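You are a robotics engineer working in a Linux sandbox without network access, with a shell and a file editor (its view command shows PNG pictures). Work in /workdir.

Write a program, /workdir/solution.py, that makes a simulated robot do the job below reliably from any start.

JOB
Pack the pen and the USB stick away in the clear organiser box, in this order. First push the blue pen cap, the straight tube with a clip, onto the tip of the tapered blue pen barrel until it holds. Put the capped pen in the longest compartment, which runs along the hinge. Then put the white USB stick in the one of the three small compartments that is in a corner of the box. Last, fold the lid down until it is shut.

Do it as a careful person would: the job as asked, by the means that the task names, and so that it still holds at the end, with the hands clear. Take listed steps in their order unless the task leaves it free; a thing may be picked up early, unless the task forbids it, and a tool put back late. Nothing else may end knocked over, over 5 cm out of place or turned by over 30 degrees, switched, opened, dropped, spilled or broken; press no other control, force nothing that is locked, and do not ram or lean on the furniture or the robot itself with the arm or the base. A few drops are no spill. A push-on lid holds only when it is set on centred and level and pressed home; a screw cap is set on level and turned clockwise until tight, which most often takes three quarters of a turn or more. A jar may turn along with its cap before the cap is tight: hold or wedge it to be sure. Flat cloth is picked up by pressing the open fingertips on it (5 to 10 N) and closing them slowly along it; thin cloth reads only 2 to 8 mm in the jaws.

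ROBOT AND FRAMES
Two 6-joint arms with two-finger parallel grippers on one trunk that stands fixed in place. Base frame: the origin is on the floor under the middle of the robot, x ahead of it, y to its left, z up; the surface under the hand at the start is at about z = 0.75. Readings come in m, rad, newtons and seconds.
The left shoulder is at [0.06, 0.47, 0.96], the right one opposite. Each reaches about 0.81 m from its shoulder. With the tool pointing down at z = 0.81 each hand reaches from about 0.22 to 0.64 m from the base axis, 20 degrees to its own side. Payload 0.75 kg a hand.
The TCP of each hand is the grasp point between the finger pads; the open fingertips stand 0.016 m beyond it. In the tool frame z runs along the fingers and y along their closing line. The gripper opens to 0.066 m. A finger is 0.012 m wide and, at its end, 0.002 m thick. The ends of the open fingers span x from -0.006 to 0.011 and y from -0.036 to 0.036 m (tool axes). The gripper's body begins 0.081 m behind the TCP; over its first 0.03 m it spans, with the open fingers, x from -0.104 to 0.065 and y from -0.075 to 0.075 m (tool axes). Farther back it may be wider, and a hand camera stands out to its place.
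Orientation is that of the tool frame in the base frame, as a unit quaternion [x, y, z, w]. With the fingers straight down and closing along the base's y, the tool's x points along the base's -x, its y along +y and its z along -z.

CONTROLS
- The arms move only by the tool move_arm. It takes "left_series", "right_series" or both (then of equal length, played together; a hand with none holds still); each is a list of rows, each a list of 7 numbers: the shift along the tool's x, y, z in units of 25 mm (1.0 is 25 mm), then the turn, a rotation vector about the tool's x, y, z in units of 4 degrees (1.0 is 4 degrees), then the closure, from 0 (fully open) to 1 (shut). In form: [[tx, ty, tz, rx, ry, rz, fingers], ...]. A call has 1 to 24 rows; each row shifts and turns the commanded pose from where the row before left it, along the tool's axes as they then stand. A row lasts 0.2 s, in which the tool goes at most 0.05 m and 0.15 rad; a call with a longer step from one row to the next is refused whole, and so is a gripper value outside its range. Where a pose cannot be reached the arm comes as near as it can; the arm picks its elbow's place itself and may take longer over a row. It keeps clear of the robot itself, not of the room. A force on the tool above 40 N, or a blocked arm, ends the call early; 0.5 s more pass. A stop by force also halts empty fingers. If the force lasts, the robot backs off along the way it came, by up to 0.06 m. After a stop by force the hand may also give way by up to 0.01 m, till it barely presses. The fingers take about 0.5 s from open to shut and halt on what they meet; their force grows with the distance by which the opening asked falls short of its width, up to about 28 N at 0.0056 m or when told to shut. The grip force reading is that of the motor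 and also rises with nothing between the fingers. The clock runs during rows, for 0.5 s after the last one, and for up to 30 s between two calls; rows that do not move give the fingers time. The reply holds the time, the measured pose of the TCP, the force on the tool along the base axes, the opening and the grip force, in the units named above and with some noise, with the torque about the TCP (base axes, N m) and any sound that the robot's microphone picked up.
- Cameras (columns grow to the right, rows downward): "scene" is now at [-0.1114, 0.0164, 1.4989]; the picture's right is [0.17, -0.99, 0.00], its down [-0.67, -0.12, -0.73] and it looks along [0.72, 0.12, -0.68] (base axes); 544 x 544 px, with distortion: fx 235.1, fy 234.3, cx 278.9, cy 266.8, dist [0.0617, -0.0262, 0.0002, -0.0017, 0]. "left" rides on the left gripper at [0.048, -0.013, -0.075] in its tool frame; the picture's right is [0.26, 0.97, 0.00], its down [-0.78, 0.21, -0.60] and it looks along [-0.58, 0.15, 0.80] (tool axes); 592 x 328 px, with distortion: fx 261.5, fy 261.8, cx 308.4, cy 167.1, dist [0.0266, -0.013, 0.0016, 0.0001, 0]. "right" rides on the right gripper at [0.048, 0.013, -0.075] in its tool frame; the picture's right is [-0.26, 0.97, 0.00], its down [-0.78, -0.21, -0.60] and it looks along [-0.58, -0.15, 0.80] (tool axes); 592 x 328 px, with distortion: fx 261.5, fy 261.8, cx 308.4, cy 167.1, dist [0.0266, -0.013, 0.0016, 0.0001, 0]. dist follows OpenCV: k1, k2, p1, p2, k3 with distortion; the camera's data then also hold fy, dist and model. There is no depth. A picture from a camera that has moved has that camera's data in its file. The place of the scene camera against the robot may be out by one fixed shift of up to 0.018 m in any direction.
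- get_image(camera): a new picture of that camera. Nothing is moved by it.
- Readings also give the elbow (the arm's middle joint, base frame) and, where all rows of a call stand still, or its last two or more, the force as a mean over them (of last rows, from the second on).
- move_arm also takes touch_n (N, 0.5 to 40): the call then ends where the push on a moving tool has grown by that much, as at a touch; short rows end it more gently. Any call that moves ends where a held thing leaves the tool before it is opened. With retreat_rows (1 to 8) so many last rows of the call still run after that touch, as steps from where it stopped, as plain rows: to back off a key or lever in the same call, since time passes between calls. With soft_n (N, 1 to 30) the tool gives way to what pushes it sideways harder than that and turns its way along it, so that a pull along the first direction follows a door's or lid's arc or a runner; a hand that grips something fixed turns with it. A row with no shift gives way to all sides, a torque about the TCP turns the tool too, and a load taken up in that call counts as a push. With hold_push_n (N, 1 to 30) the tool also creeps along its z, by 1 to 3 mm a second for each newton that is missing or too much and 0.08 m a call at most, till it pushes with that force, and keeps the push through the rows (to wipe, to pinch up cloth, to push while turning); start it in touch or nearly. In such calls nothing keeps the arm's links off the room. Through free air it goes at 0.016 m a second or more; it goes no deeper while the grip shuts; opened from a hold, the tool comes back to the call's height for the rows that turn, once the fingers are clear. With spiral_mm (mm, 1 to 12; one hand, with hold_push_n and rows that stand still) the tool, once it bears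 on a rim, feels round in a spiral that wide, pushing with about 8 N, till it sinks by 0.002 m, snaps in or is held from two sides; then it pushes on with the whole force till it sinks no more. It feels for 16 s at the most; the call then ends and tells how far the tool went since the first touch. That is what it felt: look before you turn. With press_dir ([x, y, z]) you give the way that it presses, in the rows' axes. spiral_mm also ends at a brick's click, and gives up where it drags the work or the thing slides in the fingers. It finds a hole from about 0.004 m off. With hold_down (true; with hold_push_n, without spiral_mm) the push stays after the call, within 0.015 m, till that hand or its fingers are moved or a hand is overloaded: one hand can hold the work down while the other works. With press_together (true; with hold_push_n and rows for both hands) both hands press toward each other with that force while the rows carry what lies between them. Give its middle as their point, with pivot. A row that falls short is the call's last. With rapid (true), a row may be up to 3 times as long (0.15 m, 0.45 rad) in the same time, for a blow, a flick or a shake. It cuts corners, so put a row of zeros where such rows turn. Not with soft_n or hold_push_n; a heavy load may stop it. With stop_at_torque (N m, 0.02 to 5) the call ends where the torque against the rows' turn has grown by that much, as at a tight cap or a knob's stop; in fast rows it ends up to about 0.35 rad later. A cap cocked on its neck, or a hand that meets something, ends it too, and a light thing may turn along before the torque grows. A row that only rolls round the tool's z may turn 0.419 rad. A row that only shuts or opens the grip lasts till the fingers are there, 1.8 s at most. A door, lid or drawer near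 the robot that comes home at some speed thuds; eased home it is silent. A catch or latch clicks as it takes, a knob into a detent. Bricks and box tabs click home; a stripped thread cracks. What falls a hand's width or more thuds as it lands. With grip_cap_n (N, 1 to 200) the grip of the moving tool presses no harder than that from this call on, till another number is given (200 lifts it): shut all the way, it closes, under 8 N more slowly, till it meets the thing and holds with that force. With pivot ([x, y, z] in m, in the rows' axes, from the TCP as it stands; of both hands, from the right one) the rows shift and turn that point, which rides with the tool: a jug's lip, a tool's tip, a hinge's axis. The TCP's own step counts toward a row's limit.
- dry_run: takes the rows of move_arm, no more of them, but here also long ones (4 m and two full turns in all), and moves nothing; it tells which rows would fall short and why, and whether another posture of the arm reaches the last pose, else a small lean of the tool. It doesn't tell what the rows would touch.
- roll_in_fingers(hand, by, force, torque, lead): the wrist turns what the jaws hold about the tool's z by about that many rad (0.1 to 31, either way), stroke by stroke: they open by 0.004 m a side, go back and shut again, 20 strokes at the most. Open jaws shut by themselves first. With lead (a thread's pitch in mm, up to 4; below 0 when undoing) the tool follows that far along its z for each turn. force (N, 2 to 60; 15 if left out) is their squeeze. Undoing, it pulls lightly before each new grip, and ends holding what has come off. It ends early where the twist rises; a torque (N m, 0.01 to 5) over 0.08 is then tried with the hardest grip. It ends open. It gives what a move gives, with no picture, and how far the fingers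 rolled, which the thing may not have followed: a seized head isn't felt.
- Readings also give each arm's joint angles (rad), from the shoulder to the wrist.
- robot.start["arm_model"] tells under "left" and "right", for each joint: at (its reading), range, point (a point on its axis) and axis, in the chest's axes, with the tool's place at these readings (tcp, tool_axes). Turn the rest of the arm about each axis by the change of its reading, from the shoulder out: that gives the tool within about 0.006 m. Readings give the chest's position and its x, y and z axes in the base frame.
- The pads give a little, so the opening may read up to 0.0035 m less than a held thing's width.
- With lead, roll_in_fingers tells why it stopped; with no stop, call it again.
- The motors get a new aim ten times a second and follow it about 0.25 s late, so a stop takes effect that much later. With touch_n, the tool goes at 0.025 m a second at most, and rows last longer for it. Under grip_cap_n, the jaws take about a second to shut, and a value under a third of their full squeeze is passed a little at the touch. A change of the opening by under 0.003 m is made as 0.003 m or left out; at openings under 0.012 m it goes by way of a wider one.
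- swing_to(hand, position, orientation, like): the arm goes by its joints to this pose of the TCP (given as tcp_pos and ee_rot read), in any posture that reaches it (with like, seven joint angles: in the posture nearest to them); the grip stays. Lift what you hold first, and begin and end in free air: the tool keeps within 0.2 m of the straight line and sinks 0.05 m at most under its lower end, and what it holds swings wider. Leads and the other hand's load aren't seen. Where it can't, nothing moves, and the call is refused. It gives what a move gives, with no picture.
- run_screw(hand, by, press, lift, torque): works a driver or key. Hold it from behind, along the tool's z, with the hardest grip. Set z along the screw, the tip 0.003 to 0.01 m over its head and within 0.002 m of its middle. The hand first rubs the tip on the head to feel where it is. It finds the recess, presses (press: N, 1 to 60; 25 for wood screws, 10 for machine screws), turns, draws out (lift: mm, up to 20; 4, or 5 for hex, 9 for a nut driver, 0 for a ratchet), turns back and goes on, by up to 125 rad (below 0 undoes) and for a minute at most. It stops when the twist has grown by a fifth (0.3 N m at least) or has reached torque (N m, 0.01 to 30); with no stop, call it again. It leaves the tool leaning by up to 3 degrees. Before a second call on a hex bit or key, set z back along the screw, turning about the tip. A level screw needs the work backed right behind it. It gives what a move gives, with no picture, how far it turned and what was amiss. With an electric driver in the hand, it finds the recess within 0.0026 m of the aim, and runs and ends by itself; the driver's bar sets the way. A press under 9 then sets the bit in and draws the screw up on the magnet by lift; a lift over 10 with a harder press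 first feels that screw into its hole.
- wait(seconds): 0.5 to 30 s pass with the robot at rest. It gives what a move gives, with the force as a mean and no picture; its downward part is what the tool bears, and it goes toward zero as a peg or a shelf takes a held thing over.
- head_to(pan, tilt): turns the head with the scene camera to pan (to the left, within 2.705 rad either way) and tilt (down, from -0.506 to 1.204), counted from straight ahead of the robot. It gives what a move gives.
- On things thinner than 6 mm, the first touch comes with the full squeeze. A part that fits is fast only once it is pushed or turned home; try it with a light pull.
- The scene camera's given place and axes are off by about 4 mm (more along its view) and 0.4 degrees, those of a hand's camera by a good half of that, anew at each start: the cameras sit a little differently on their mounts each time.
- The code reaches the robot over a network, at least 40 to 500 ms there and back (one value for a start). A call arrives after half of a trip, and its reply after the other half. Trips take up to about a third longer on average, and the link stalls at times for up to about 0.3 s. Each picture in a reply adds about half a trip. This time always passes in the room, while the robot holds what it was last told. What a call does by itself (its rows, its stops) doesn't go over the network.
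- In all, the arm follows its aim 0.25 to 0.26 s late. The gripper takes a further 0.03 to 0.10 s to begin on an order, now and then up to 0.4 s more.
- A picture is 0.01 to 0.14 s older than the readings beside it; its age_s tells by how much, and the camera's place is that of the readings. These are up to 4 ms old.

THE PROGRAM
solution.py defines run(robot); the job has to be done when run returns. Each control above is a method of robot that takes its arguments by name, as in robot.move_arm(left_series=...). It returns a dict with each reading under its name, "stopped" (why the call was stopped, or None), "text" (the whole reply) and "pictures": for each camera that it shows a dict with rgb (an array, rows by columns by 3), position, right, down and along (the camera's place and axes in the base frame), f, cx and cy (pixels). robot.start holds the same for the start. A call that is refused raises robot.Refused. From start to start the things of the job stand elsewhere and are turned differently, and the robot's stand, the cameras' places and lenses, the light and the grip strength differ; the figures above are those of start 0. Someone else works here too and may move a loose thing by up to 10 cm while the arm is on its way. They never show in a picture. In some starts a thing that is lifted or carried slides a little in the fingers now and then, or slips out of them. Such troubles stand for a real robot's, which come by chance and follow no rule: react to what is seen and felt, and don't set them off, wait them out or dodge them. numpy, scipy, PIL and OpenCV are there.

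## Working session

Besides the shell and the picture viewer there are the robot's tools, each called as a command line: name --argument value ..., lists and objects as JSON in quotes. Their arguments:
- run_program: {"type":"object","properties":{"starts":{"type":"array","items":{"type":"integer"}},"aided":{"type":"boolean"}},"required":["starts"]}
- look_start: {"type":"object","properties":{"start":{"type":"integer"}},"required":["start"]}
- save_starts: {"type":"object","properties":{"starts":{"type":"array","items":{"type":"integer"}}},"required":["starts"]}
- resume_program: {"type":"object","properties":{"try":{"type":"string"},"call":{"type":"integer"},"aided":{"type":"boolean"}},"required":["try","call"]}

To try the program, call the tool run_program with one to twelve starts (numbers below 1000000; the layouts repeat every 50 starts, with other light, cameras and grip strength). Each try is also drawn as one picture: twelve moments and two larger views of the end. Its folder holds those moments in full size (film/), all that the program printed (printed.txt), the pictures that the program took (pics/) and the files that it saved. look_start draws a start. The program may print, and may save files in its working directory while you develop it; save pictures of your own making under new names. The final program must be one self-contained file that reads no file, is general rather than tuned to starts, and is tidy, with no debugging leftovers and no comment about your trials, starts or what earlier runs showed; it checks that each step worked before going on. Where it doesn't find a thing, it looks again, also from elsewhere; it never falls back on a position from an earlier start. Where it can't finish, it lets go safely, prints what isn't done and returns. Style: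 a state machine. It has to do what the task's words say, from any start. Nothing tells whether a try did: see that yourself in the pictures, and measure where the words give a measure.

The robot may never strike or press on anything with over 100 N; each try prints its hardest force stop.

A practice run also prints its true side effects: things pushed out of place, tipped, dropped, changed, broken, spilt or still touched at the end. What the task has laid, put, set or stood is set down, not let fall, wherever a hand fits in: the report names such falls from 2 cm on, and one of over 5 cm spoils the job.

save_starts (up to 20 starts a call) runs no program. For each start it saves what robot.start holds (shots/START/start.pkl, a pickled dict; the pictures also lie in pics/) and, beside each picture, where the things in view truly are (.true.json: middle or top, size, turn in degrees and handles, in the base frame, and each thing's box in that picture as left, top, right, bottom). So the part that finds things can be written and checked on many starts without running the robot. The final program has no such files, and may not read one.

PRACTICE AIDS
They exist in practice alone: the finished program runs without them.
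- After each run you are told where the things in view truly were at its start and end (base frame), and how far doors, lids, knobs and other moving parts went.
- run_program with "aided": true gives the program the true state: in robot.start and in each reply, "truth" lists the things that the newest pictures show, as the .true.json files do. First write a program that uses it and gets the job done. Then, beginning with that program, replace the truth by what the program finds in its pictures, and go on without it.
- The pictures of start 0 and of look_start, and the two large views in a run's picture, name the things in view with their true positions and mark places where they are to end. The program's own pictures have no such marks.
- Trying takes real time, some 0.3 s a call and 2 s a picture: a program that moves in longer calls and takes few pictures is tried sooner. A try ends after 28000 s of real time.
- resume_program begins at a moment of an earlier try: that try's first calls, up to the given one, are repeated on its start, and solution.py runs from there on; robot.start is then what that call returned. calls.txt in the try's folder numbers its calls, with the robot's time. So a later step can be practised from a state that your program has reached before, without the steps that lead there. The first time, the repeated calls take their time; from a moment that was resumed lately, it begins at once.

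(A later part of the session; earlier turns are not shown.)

run_program --starts '[0,5]' --aided true

```text
start 0: the program ran to its end; ended at 97 s after 95 calls; force stops 0; side effects: none; picture: runs/004_start0/film.png
truly, at the start (base frame, m): pen barrel middle [0.29, 0.0, 0.756], turned -90.0 degrees; organiser's long back compartment top [0.504, 0.018, 0.752], turned -90.0 degrees; wide USB stick middle [0.364, -0.149, 0.755], turned -48.0 degrees; organiser's right small compartment top [0.411, -0.056, 0.752], turned -90.0 degrees; organiser lid middle [0.564, 0.07, 0.904], turned to 86.0 degrees (shut 0.0, open 191.0); organiser latch middle [0.543, 0.07, 1.01], turned to 26.0 degrees (shut 0.0, open 80.0); pen cap middle [0.259, 0.15, 0.758], turned -90.0 degrees; organiser box middle [0.457, 0.07, 0.777], turned -90.0 degrees
truly, at the end (base frame, m): pen barrel middle [0.29, 0.0, 0.756], turned -90.0 degrees; organiser's long back compartment top [0.504, 0.018, 0.752], turned -90.0 degrees; wide USB stick middle [0.364, -0.149, 0.755], turned -48.0 degrees; organiser's right small compartment top [0.411, -0.056, 0.752], turned -90.0 degrees; organiser lid middle [0.564, 0.07, 0.904], turned to 86.0 degrees (shut 0.0, open 191.0); pen cap middle [0.259, 0.15, 0.758], turned -90.0 degrees; organiser box middle [0.457, 0.07, 0.777], turned -90.0 degrees
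truly, parts that move: organiser lid turns from 0 (shut) to 191 (open) degrees: 86 at the start, 86 to 86 on the way, 86 at the end; organiser latch turns from 0 (shut) to 80 (open) degrees: 26 at the start, 26 to 26 on the way, 26 at the end
, -0.5, -0.2])) [0.761, 0.021, 0.0, 2.234, 0.843, 0.595, -1.461]
left (-0.18, 0.12, 0.97) -90 0 (array([-0.7,  1.4,  2.7]), array([-0.7, -0.4, -0.2])) [0.911, 0.01, 0.0, 1.854, 0.002, 1.264, -0.665]
left (-0.18, -0.05, 0.97) 45 0 (array([-0.1,  0.7,  2.7]), array([-0.1, -0. ,  0. ])) [1.121, 0.513, 0.0, 1.122, 0.0, 1.504, 1.908]
left (-0.22, 0, 1.05) 0 -15 (array([  1.4,  -2.8, -15.6]), array([1.8, 0.5, 0.3])) [1.054, 0.394, 0.0, 1.134, 0.225, 1.77, 1.091]
right (-0.22, 0, 1.05) 0 -15 (array([  2.8, -56.7,   5.7]), array([ 0.3, -2.6, -0. ])) [1.138, 0.846, 0.0, 0.253, 0.232, 2.119, 1.253]
right (-0.22, -0.06, 1.05) 0 -15 (array([  0.1, -54.5, -11.4]), array([-2.1, -1.3,  0. ])) [1.093, 0.469, 0.0, 0.995, 0.202, 1.817, 1.131]
right (-0.17, 0, 1.05) 0 -15 (array([-15.1, -73.9,   7.6]), array([ 0.4, -2.7,  0.3])) [1.07, 0.834, 0.0, 0.271, 0.227, 2.126, 1.173]
right (-0.22, 0, 0.97) 0 -15 (array([ -9.5, -75.7, -13.2]), array([-1.8, -1.6,  0. ])) [1.145, 0.597, 0.0, 1.054, 0.201, 1.618, 1.143]
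right (-0.22, 0, 0.97) 0 0 (array([ -9.1, -74.3,  -9.9]), array([-1.5, -1.7,  0.2])) [1.239, 0.515, 0.0, 1.162, -0.037, 1.48, 1.237]
right (-0.22, 0, 0.9) 0 0 (array([ -8.3, -72.4,  11.4]), array([ 0.7, -2.5,  0.5])) [1.239, 0.527, 0.0, 1.307, -0.037, 1.281, 1.241]
right (-0.22, 0, 0.84) 0 0 (array([ -5.5, -72.8,  11.4]), array([ 0.7, -2.5,  0.5])) [1.234, 0.6, 0.0, 1.393, -0.04, 1.122, 1.241]
right (-0.22, 0, 0.97) 0 0 (array([-10. , -77.4, -14. ]), array([-1.7, -1.8,  0.2])) [1.241, 0.508, 0.0, 1.19, -0.04, 1.463, 1.241]
right (-0.18, -0.1, 0.97) 45 0 (array([-11.7, -73.6,  -3.7]), array([-1. , -1.5,  0. ])) [1.075, 0.239, 0.0, 1.573, -0.033, 1.333, 0.297]
right (-0.18, -0.12, 0.97) 90 0 (array([-10.9, -73. ,  -2.8]), array([-0.9, -1.9, -0.3])) [1.052, 0.183, 0.0, 1.648, -0.037, 1.309, -0.506]
right (-0.18, -0.12, 0.9) 90 20 (array([ -9. , -75. ,  -1.2]), array([-0.9, -1.8,  0.2])) [0.942, 0.117, 0.0, 2.032, 0.262, 0.723, -0.812]
right (-0.18, -0.08, 0.9) 90 35 (array([ -7.2, -72.1,  12.1]), array([ 0.7, -2.5,  0.1])) [0.929, 0.124, 0.0, 2.075, 0.714, 0.511, -1.215]
right (-0.18, -0.12, 0.97) 90 0 (array([-11.1, -78.3,   6.8]), array([ 0.6, -2.3, -0.3])) [1.044, 0.145, 0.0, 1.669, -0.033, 1.3, -0.513]
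right (-0.18, 0.05, 0.97) -45 0 (array([ -9.6, -74.9,   7.3]), array([ 0.3, -2.5,  0.3])) [1.203, 0.789, 0.0, 0.621, -0.038, 1.71, 1.976]
right (-0.22, 0, 1.05) 0 -15 (array([-12.2, -70.9, -13.3]), array([-1.7, -1.6, -0. ])) [1.152, 0.641, 0.0, 0.709, 0.215, 1.908, 1.216]

start 5: the program ran to its end; ended at 90 s after 95 calls; force stops 0; side effects: none; picture: runs/004_start5/film.png
truly, at the start (base frame, m): pen barrel middle [0.29, 0.0, 0.756], turned -90.0 degrees; organiser's long back compartment top [0.504, 0.018, 0.752], turned -90.0 degrees; wide USB stick middle [0.306, -0.292, 0.755], turned 83.0 degrees; organiser's right small compartment top [0.411, -0.056, 0.752], turned -90.0 degrees; organiser lid middle [0.564, 0.07, 0.904], turned to 86.0 degrees (shut 0.0, open 191.0); organiser latch middle [0.543, 0.07, 1.01], turned to 26.0 degrees (shut 0.0, open 80.0); pen cap middle [0.259, 0.15, 0.758], turned -90.0 degrees; organiser box middle [0.457, 0.07, 0.777], turned -90.0 degrees
truly, at the end (base frame, m): pen barrel middle [0.29, 0.0, 0.756], turned -90.0 degrees; organiser's long back compartment top [0.504, 0.018, 0.752], turned -90.0 degrees; wide USB stick middle [0.306, -0.292, 0.755], turned 83.0 degrees; organiser's right small compartment top [0.411, -0.056, 0.752], turned -90.0 degrees; organiser lid middle [0.564, 0.07, 0.904], turned to 86.0 degrees (shut 0.0, open 191.0); pen cap middle [0.259, 0.15, 0.758], turned -90.0 degrees; organiser latch middle [0.543, 0.07, 1.01], turned to 26.0 degrees (shut 0.0, open 80.0); organiser box middle [0.457, 0.07, 0.777], turned -90.0 degrees
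truly, parts that move: organiser lid turns from 0 (shut) to 191 (open) degrees: 86 at the start, 86 to 86 on the way, 86 at the end; organiser latch turns from 0 (shut) to 80 (open) degrees: 26 at the start, 26 to 26 on the way, 26 at the end
-0.5, -0.1])) [0.757, 0.024, 0.0, 2.231, 0.845, 0.599, -1.466]
left (-0.18, 0.12, 0.97) -90 0 (array([0.2, 2.8, 1.7]), array([-0.6, -0.2,  0.2])) [0.906, 0.012, 0.0, 1.855, 0.002, 1.262, -0.663]
left (-0.18, -0.05, 0.97) 45 0 (array([-0.2,  1.4,  3.4]), array([ 0. , -0.1, -0.1])) [1.121, 0.511, 0.0, 1.124, -0.002, 1.504, 1.904]
left (-0.22, 0, 1.05) 0 -15 (array([  0.8,  -0.9, -14. ]), array([1.5, 0.6, 0.1])) [1.052, 0.384, 0.0, 1.147, 0.227, 1.766, 1.086]
right (-0.22, 0, 1.05) 0 -15 (array([  3.5, -57.8,  10.3]), array([ 0.5, -3.2, -0.3])) [1.138, 0.843, 0.0, 0.239, 0.227, 2.124, 1.255]
right (-0.22, -0.06, 1.05) 0 -15 (array([  1.6, -58.5, -10.6]), array([-2.4, -1.3, -0.1])) [1.087, 0.463, 0.0, 1.004, 0.197, 1.82, 1.129]
right (-0.17, 0, 1.05) 0 -15 (array([-14.1, -74.6,  -0.5]), array([-0.8, -1.9, -0. ])) [1.068, 0.859, 0.0, 0.253, 0.23, 2.143, 1.183]
right (-0.22, 0, 0.97) 0 -15 (array([-12.1, -80.6, -14.5]), array([-2.4, -1.3, -0. ])) [1.145, 0.583, 0.0, 1.084, 0.201, 1.613, 1.143]
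right (-0.22, 0, 0.97) 0 0 (array([-10.3, -77.4,  -9.4]), array([-1.6, -1.9,  0.2])) [1.241, 0.503, 0.0, 1.182, -0.04, 1.473, 1.241]
right (-0.22, 0, 0.9) 0 0 (array([ -8.2, -75.7,  10.8]), array([ 0.3, -2.6,  0.1])) [1.239, 0.52, 0.0, 1.321, -0.044, 1.279, 1.248]
right (-0.22, 0, 0.84) 0 0 (array([ -6.2, -74.5,  10.9]), array([ 0.5, -2.6,  0.1])) [1.236, 0.599, 0.0, 1.398, -0.045, 1.124, 1.251]
right (-0.22, 0, 0.97) 0 0 (array([ -9.9, -79.4, -14.2]), array([-2.1, -1.9, -0.2])) [1.241, 0.504, 0.0, 1.196, -0.045, 1.466, 1.25]
right (-0.18, -0.1, 0.97) 45 0 (array([-11.7, -77. ,  -1.5]), array([-1.2, -2. ,  0. ])) [1.075, 0.229, 0.0, 1.58, -0.04, 1.335, 0.298]
right (-0.18, -0.12, 0.97) 90 0 (array([-10.9, -76.6,  -1.6]), array([-1.1, -1.8, -0. ])) [1.049, 0.175, 0.0, 1.656, -0.038, 1.312, -0.513]
right (-0.18, -0.12, 0.9) 90 20 (array([ -8.4, -76.8,  -1.5]), array([-1.1, -1.7,  0.3])) [0.941, 0.115, 0.0, 2.033, 0.258, 0.724, -0.812]
right (-0.18, -0.08, 0.9) 90 35 (array([ -8.5, -75.5,  11.6]), array([ 0.7, -2.9,  0.3])) [0.927, 0.113, 0.0, 2.091, 0.721, 0.508, -1.23]
right (-0.18, -0.12, 0.97) 90 0 (array([-11.6, -80.5,   9.2]), array([ 0.5, -2.6,  0.2])) [1.045, 0.136, 0.0, 1.672, -0.037, 1.307, -0.52]
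right (-0.18, 0.05, 0.97) -45 0 (array([ -9.5, -77.5,   8.2]), array([ 0. , -2.6,  0.2])) [1.201, 0.777, 0.0, 0.641, -0.04, 1.707, 1.976]
right (-0.22, 0, 1.05) 0 -15 (array([-13.4, -74.4, -14.5]), array([-2.2, -1.7, -0.1])) [1.154, 0.627, 0.0, 0.737, 0.208, 1.902, 1.215]
```

```bash
cd /workdir; head -16 runs/004_start0/printed.txt; cat > mont.py <<'E'
import pickle,cv2,numpy as np,sys
def mont(ims,cols,out='v/m.png',scale=1.0,labels=None):
    ims=[cv2.resize(i,None,fx=scale,fy=scale,interpolation=cv2.INTER_CUBIC if scale>1 else cv2.INTER_AREA) for i in ims]
    H=max(i.shape[0] for i in ims); W=max(i.shape[1] for i in ims)
    M=np.zeros((H*((len(ims)+cols-1)//cols),W*cols,3),np.uint8)
    for k,i in enumerate(ims):
        i=i.copy()
        if i.ndim==2: i=np.dstack([i]*3)
        cv2.putText(i,str(labels[k] if labels else k),(4,16),0,0.55,(255,255,0),1,cv2.LINE_AA)
        M[k//cols*H:k//cols*H+i.shape[0],k%cols*W:k%cols*W+i.shape[1]]=i
    cv2.imwrite(out,M[:,:,::-1])
if __name__=='__main__':
    L=pickle.load(open(f'runs/{sys.argv[1]}/log.pkl','rb'))
    idx=eval(sys.argv[2]); idx=[i for i in idx if i<len(L)]
    mont([L[i]['pic']['rgb'] for i in idx],int(sys.argv[3]),scale=float(sys.argv[4]) if len(sys.argv)>4 else 1,labels=[f"{i} {L[i]['cam'][0]} {L[i]['tag']}" for i in idx])
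E
python3 mont.py 004_start0 "range(1,13)" 3
```

```text
left (-0.22, 0, 1.05) 0 -15 (array([-0.3,  2.4,  3. ]), array([-0. , -0.3, -0. ])) [1.051, 0.351, 0.0, 1.136, 0.227, 1.778, 1.084]
left (-0.22, 0.06, 1.05) 0 -15 (array([ 0.2, -3.7, -7.9]), array([1.3, 0.7, 0.1])) [0.984, 0.201, 0.0, 1.396, 0.218, 1.714, 1.0]
left (-0.17, 0, 1.05) 0 -15 (array([0.2, 1.1, 2.9]), array([-0.3, -0.4, -0.2])) [0.962, 0.471, 0.0, 0.948, 0.22, 1.864, 1.007]
left (-0.22, 0, 0.97) 0 -15 (array([  2.7,   1.3, -10.4]), array([ 1.6,  0.6, -0.1])) [1.047, 0.405, 0.0, 1.368, 0.222, 1.532, 1.021]
left (-0.22, 0, 0.97) 0 0 (array([  0.7,   0.1, -10. ]), array([ 1.4,  0.7, -0. ])) [1.152, 0.319, 0.0, 1.477, 0.002, 1.375, 1.152]
left (-0.22, 0, 0.9) 0 0 (array([1.4, 0.7, 5.2]), array([-0.6, -0.3,  0.1])) [1.152, 0.349, 0.0, 1.621, 0.0, 1.161, 1.152]
left (-0.22, 0, 0.84) 0 0 (array([ 1.7, -0.4,  5.2]), array([-0.6, -0.3,  0.1])) [1.152, 0.445, 0.0, 1.689, 0.0, 0.995, 1.152]
left (-0.22, 0, 0.97) 0 0 (array([ -1.1,   1.7, -13.9]), array([ 1.6,  0.7, -0.1])) [1.155, 0.316, 0.0, 1.492, 0.0, 1.363, 1.154]
left (-0.18, 0.1, 0.97) -45 0 (array([-0.1, -1.5, -6.4]), array([1. , 0.6, 0.2])) [0.948, 0.099, 0.0, 1.773, -0.002, 1.29, 0.166]
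left (-0.18, 0.12, 0.97) -90 0 (array([ 0.7, -1.3, -6.2]), array([1.1, 0.8, 0.3])) [0.913, 0.052, 0.0, 1.833, -0.002, 1.281, -0.654]
left (-0.18, 0.12, 0.9) -90 20 (array([-0.2, -0.9, -3. ]), array([ 0.5,  0.6, -0.1])) [0.775, 0.009, 0.0, 2.182, 0.368, 0.75, -1.042]
left (-0.18, 0.08, 0.9) -90 35 (array([ 0.2, -2.5,  6.9]), array([-0.7, -0.5, -0.2])) [0.761, 0.021, 0.0, 2.234, 0.843, 0.595, -1.461]
left (-0.18, 0.12, 0.97) -90 0 (array([-0.7,  1.4,  2.7]), array([-0.7, -0.4, -0.2])) [0.911, 0.01, 0.0, 1.854, 0.002, 1.264, -0.665]
left (-0.18, -0.05, 0.97) 45 0 (array([-0.1,  0.7,  2.7]), array([-0.1, -0. ,  0. ])) [1.121, 0.513, 0.0, 1.122, 0.0, 1.504, 1.908]
left (-0.22, 0, 1.05) 0 -15 (array([  1.4,  -2.8, -15.6]), array([1.8, 0.5, 0.3])) [1.054, 0.394, 0.0, 1.134, 0.225, 1.77, 1.091]
right (-0.22, 0, 1.05) 0 -15 (array([  2.8, -56.7,   5.7]), array([ 0.3, -2.6, -0. ])) [1.138, 0.846, 0.0, 0.253, 0.232, 2.119, 1.253]
```

View /workdir/v/m.png

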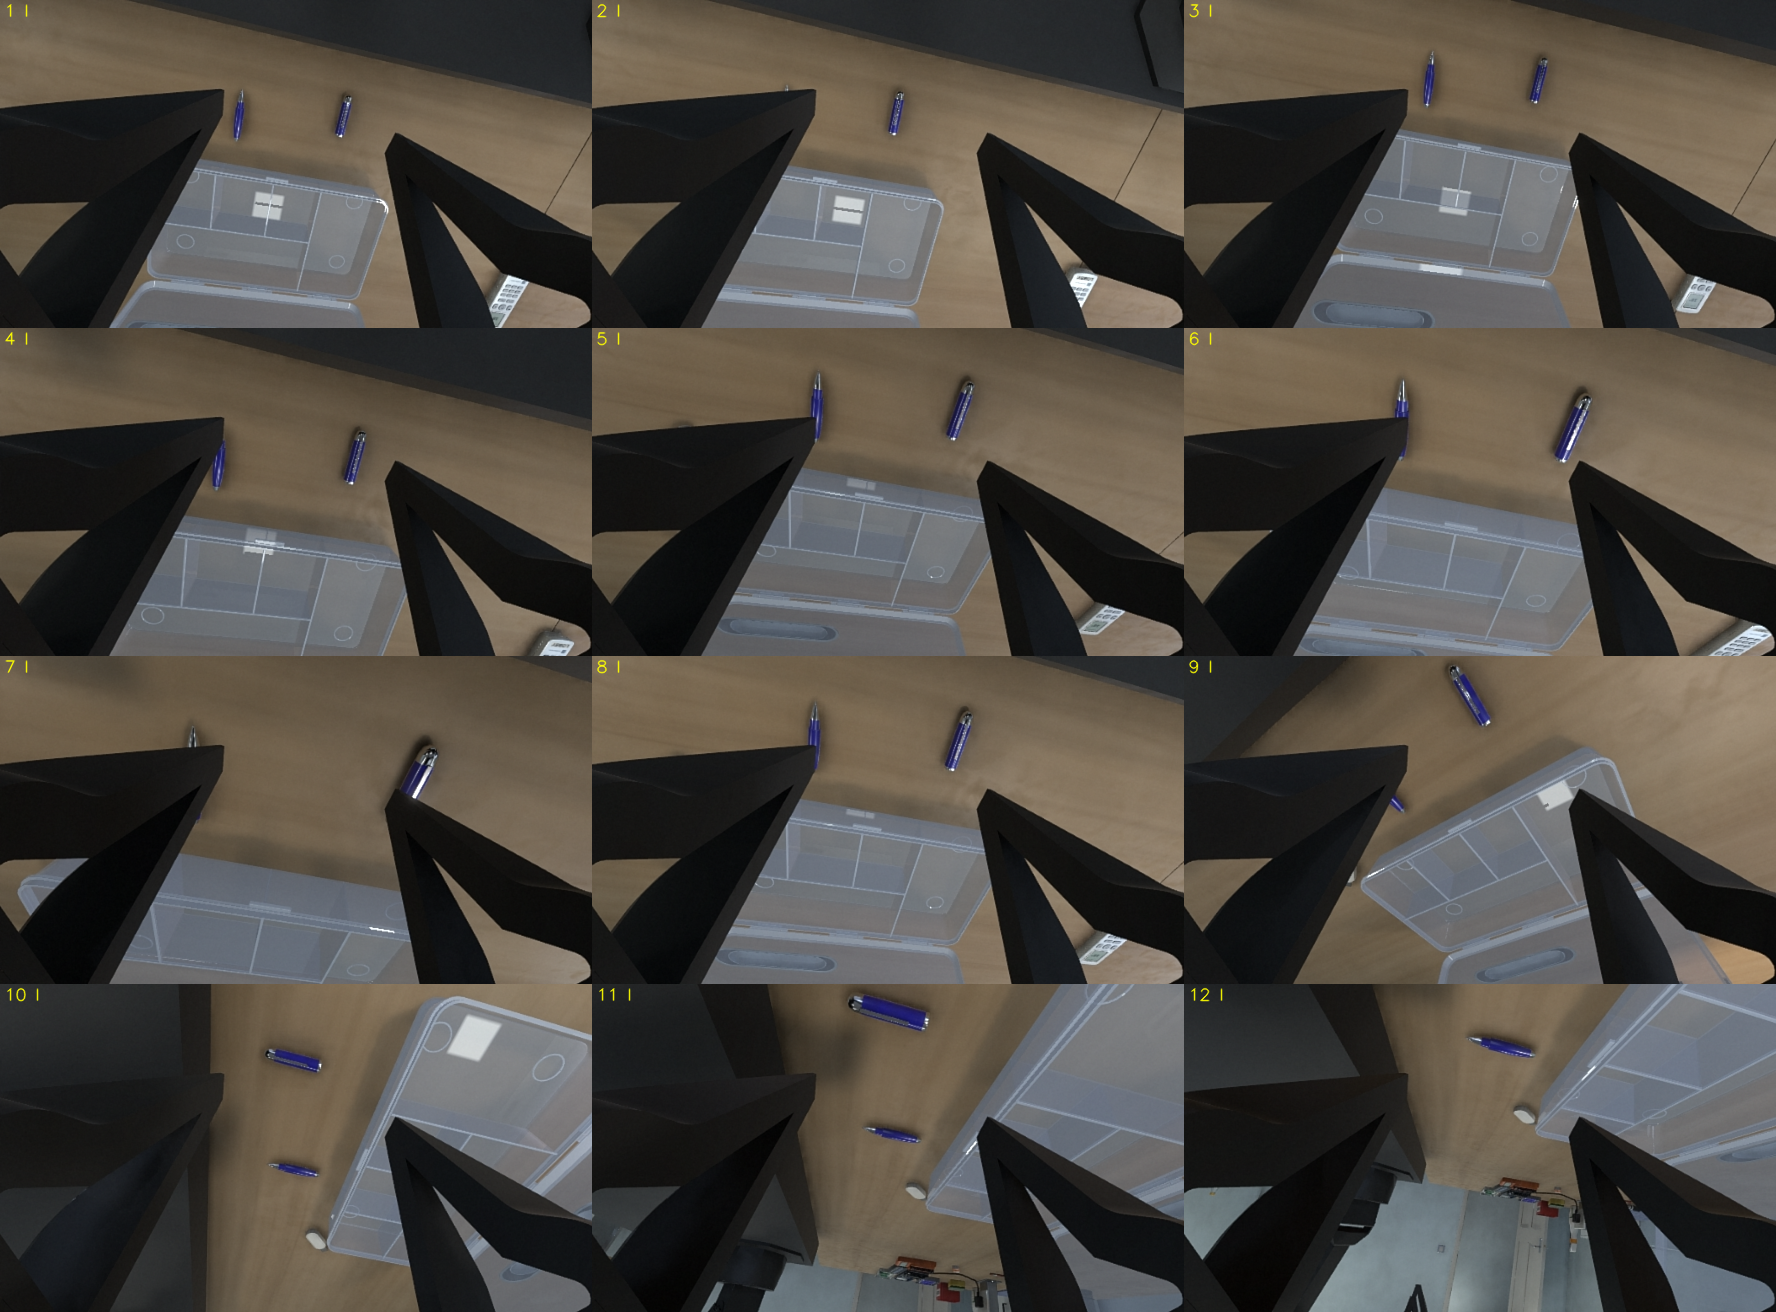

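```bash
cd /workdir; python3 - <<'E'
import pickle,cv2,numpy as np
from mont import mont
L=pickle.load(open('runs/004_start0/log.pkl','rb'))
a=L[3]['pic']['rgb'][100:328,110:420]; b=L[10]['pic']['rgb'][0:290,250:592]
s=L[0]['pic']['rgb'][170:340,200:400]
c=L[11]['pic']['rgb'][0:180,230:370]
mont([cv2.resize(a,None,fx=3,fy=3,interpolation=cv2.INTER_CUBIC),cv2.resize(b,None,fx=2.6,fy=2.6,interpolation=cv2.INTER_CUBIC),cv2.resize(s,None,fx=4.4,fy=4.4,interpolation=cv2.INTER_CUBIC),cv2.resize(c,None,fx=4.2,fy=4.2,interpolation=cv2.INTER_CUBIC)],2)
E
```

```text
(no output)
```

View /workdir/v/m.png

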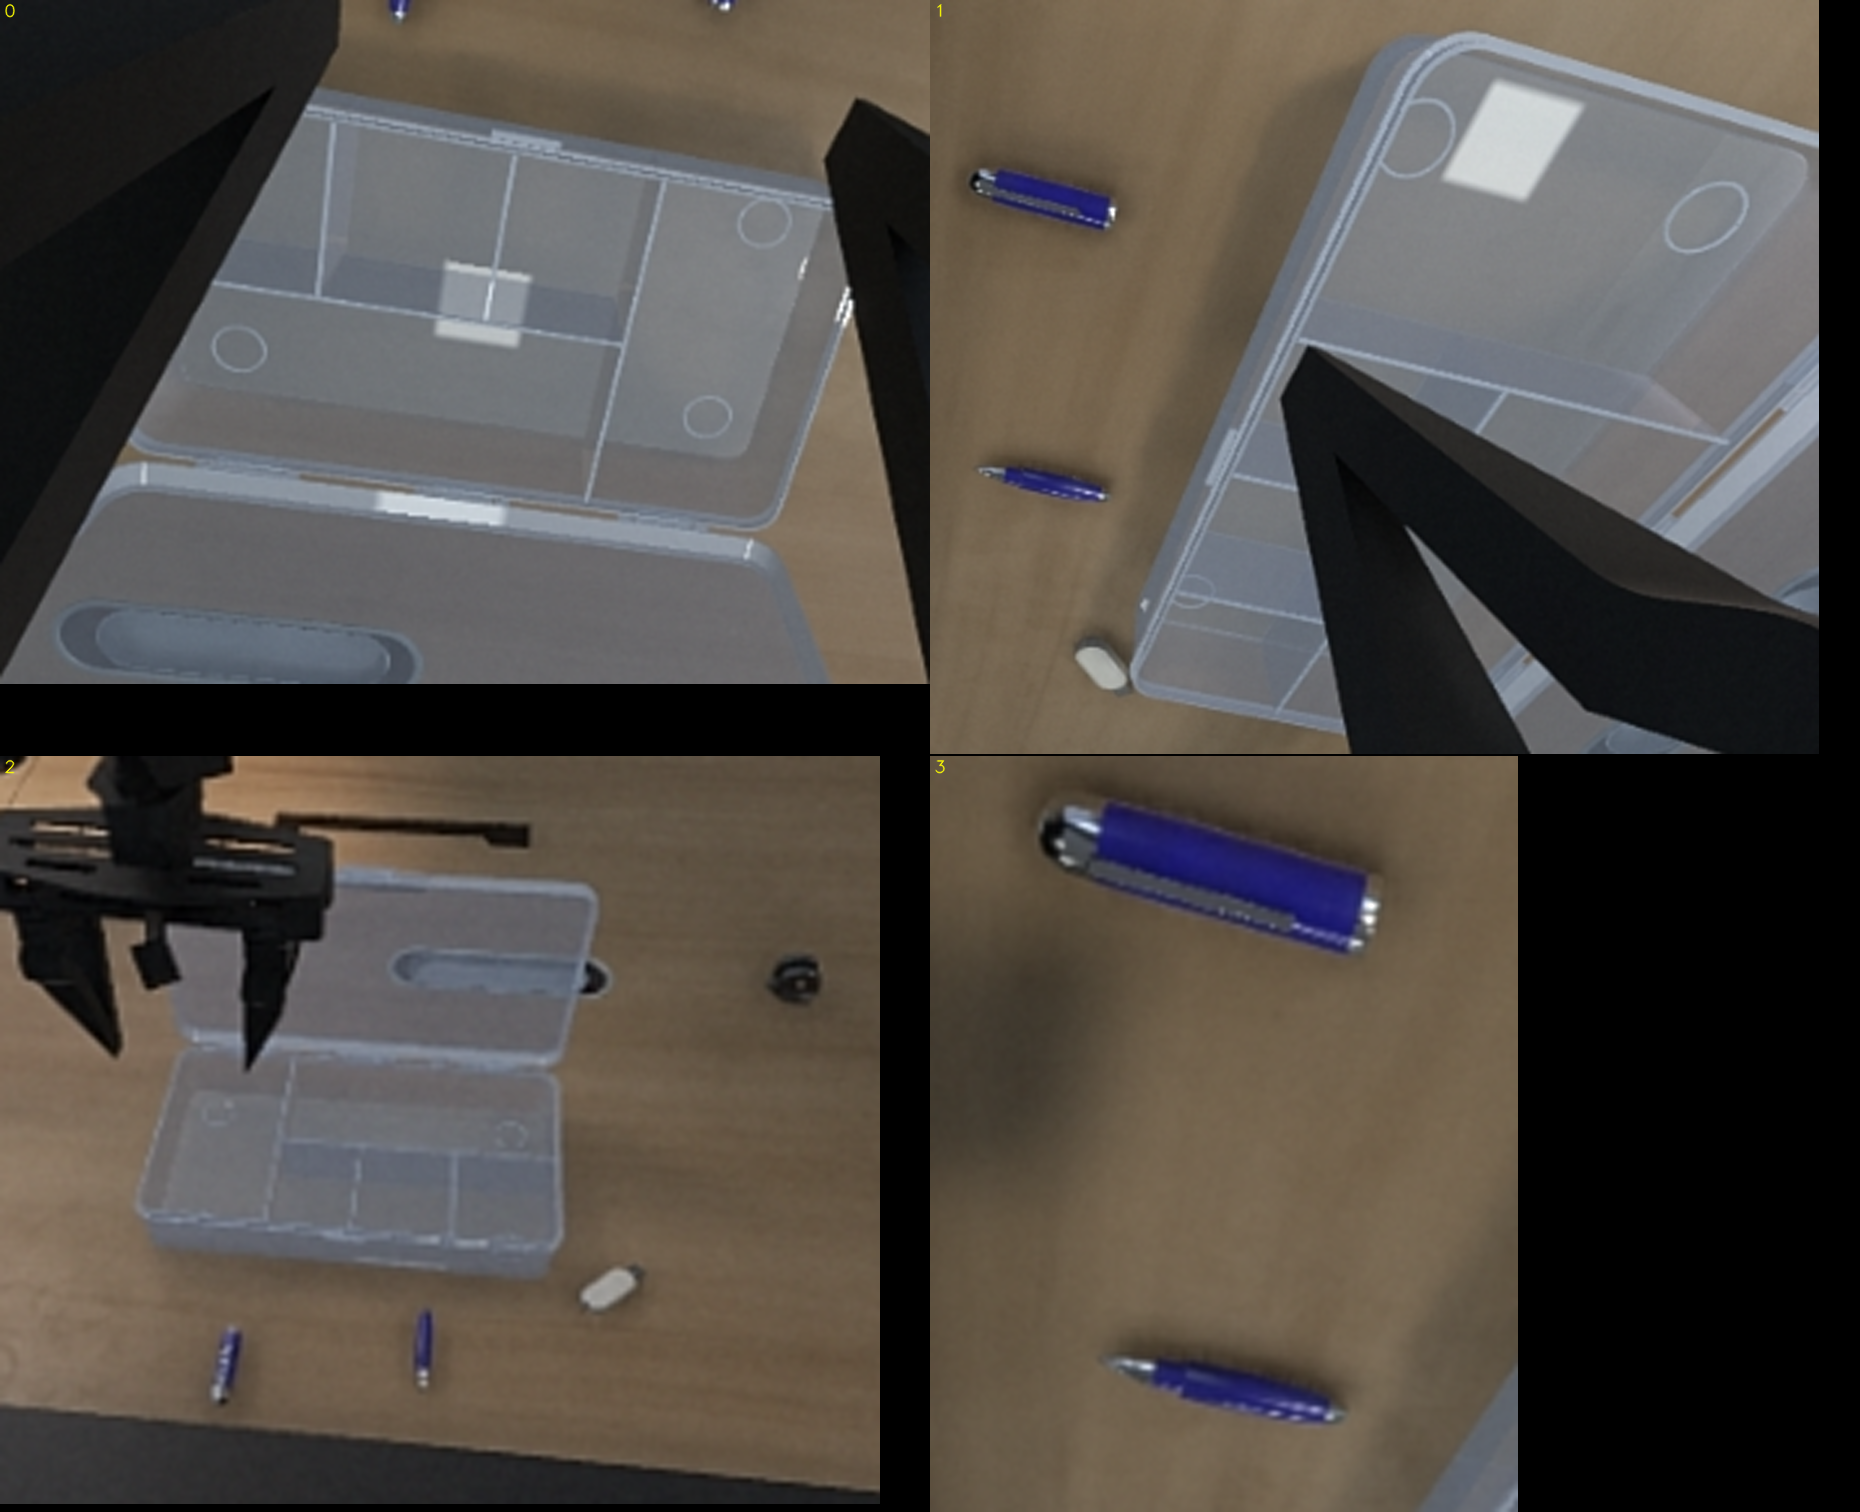

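```bash
cd /workdir; cat > geo.py <<'E'
import numpy as np,cv2,pickle
from scipy.spatial.transform import Rotation as Rot
from scipy.optimize import least_squares
from scipy import ndimage as ndi
def axes(p): return np.array([p['right'],p['down'],p['along']]).T
def projc(p,d):
    x=d[...,0]/d[...,2]; y=d[...,1]/d[...,2]
    k1,k2,p1,p2,k3=p['dist']; r2=np.minimum(x*x+y*y,2.5); s=1+k1*r2+k2*r2*r2
    return np.stack([p['f']*(x*s+2*p1*x*y+p2*(r2+2*x*x))+p['cx'],p['fy']*(y*s+p1*(r2+2*y*y)+2*p2*x*y)+p['cy']],-1)
def proj(p,X,e=np.zeros(6)):
    A=Rot.from_rotvec(e[:3]).as_matrix()@axes(p)
    return projc(p,(np.asarray(X)-p['position']-e[3:])@A)
def ray(p,uv):
    K=np.array([[p['f'],0,p['cx']],[0,p['fy'],p['cy']],[0,0,1]])
    n=cv2.undistortPoints(np.array(uv,float).reshape(-1,1,2),K,np.array(p['dist'])).reshape(-1,2)
    return np.c_[n,np.ones(len(n))]@axes(p).T
def onz(p,uv,z):
    r=ray(p,uv); return p['position']+r*((z-p['position'][2])/r[:,2])[:,None]
E
cat > fit1.py <<'E'
from geo import *
from mont import mont
import sys
M0=dict(xf=-0.091,xb=0.097,yl=0.169,yr=-0.169,zr=0.055,xd=-0.002,y1=0.0645,y2=-0.084,y3=-0.008,zd=0.05,zs=0.05,cxf=-0.06,cxb=0.06,cy=0.13,cr=0.014,cz=0.002)
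KEYS=list(M0)
def model(m):
    P=[];T=[];I=[]
    def seg(a,b,n,i):
        a=np.array(a);b=np.array(b)
        for t in np.linspace(0,1,n): P.append(a+(b-a)*t);T.append((b-a)/np.linalg.norm(b-a));I.append(i)
    seg([m['xf'],-.15,m['zr']],[m['xf'],.15,m['zr']],30,0)
    seg([m['xb'],-.15,m['zr']],[m['xb'],.15,m['zr']],30,1)
    seg([-.07,m['yl'],m['zr']],[.08,m['yl'],m['zr']],15,2)
    seg([-.07,m['yr'],m['zr']],[.08,m['yr'],m['zr']],15,3)
    seg([m['xd'],-.16,m['zs']],[m['xd'],.06,m['zs']],30,4)
    seg([-.08,m['y1'],m['zd']],[.085,m['y1'],m['zd']],25,5)
    seg([-.08,m['y2'],m['zs']],[-.01,m['y2'],m['zs']],12,6)
    seg([-.08,m['y3'],m['zs']],[-.01,m['y3'],m['zs']],12,7)
    for cx in(m['cxf'],m['cxb']):
        for cy in(m['cy'],-m['cy']):
            for a in np.arange(12)*np.pi/6:
                P.append([cx+m['cr']*np.cos(a),cy+m['cr']*np.sin(a),m['cz']]);T.append([-np.sin(a),np.cos(a),0]);I.append(8)
    return np.array(P),np.array(T),np.array(I)
def ridge(rgb):
    g=cv2.GaussianBlur(rgb[...,2].astype(np.float32),(0,0),0.7)
    r=cv2.morphologyEx(g,cv2.MORPH_TOPHAT,cv2.getStructuringElement(cv2.MORPH_ELLIPSE,(7,7)))
    return np.minimum(r,40)
def samp(im,uv): return ndi.map_coordinates(im,[uv[...,1],uv[...,0]],order=1,cval=0)
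def blue(rgb):
    f=cv2.GaussianBlur(rgb.astype(np.float32),(0,0),0.8)
    return (f[...,2]-np.maximum(f[...,0],f[...,1]))/(f[...,2]+10)
def match(p,r,X,T,e,w):
    uv=proj(p,X,e); t=proj(p,X+T*1e-3,e)-uv; t/=np.linalg.norm(t,axis=1)[:,None]; n=np.c_[-t[:,1],t[:,0]]
    s=np.arange(-w,w+.01,0.25)
    v=sum(samp(r,uv[:,None]+s[None,:,None]*n[:,None]+k*t[:,None]) for k in(-1,0,1))/3
    k=(v*np.exp(-(s/w)**2*.5)).argmax(1); ok=(v.max(1)>7)&(k>0)&(k<len(s)-1)
    return ok,uv+s[k][:,None]*n,n
if __name__=='__main__':
    data=[]
    for run in sys.argv[1:]:
        L=pickle.load(open(f'runs/{run}/log.pkl','rb'))
        for i,l in enumerate(L):
            if l['cam']=='scene': continue
            data.append(dict(run=run,i=i,l=l,p=l['pic'],r=ridge(l['pic']['rgb'])))
    C=np.array([0.457,0.07,0.75])
    m=dict(M0)
    try: m=pickle.load(open('boxm.pkl','rb'))
    except: pass
    P,T,I=model(m)
    pen=np.array([[x,0,0.756] for x in np.linspace(.275,.32,8)]+[[x,.15,.757] for x in np.linspace(.24,.285,8)])
    for d in data:
        rs=cv2.GaussianBlur(d['r'],(0,0),2); b=cv2.GaussianBlur(np.clip(blue(d['p']['rgb'])-.25,0,.2)*200,(0,0),2)
        best=(-1,)
        for rz in np.radians(np.arange(-6,6.1,1.5)):
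          for rx in np.radians(np.arange(-6,6.1,.75)):
            for ry in np.radians(np.arange(-6,6.1,.75)):
                e=np.array([rx,ry,rz,0,0,0]); s=samp(rs,proj(d['p'],P+C,e)).sum()+samp(b,proj(d['p'],pen,e)).sum()
                if s>best[0]: best=(s,e)
        e=best[1]
        for w in(8,6,4,3,3):
            ok,q,n=match(d['p'],d['r'],P+C,T,e,w)
            e=least_squares(lambda e:np.r_[((proj(d['p'],P[ok]+C,e)-q[ok])*n[ok]).sum(1),e[3:]/0.01],e,loss='soft_l1',f_scale=.5).x
        d['e']=e
    pickle.dump(data,open('fit1.pkl','wb'))
    ims=[]
    for d in data[:9]:
        im=d['p']['rgb'].copy()
        for u in np.r_[proj(d['p'],P+C,d['e']),proj(d['p'],pen,d['e'])]: cv2.circle(im,tuple(np.round(u).astype(int).tolist()),0,(255,0,0),1)
        ims.append(im)
    mont(ims,3)
E
time python3 fit1.py 004_start0 004_start5
```

```text
real	0m17.479s
user	0m17.186s
sys	0m0.396s
```

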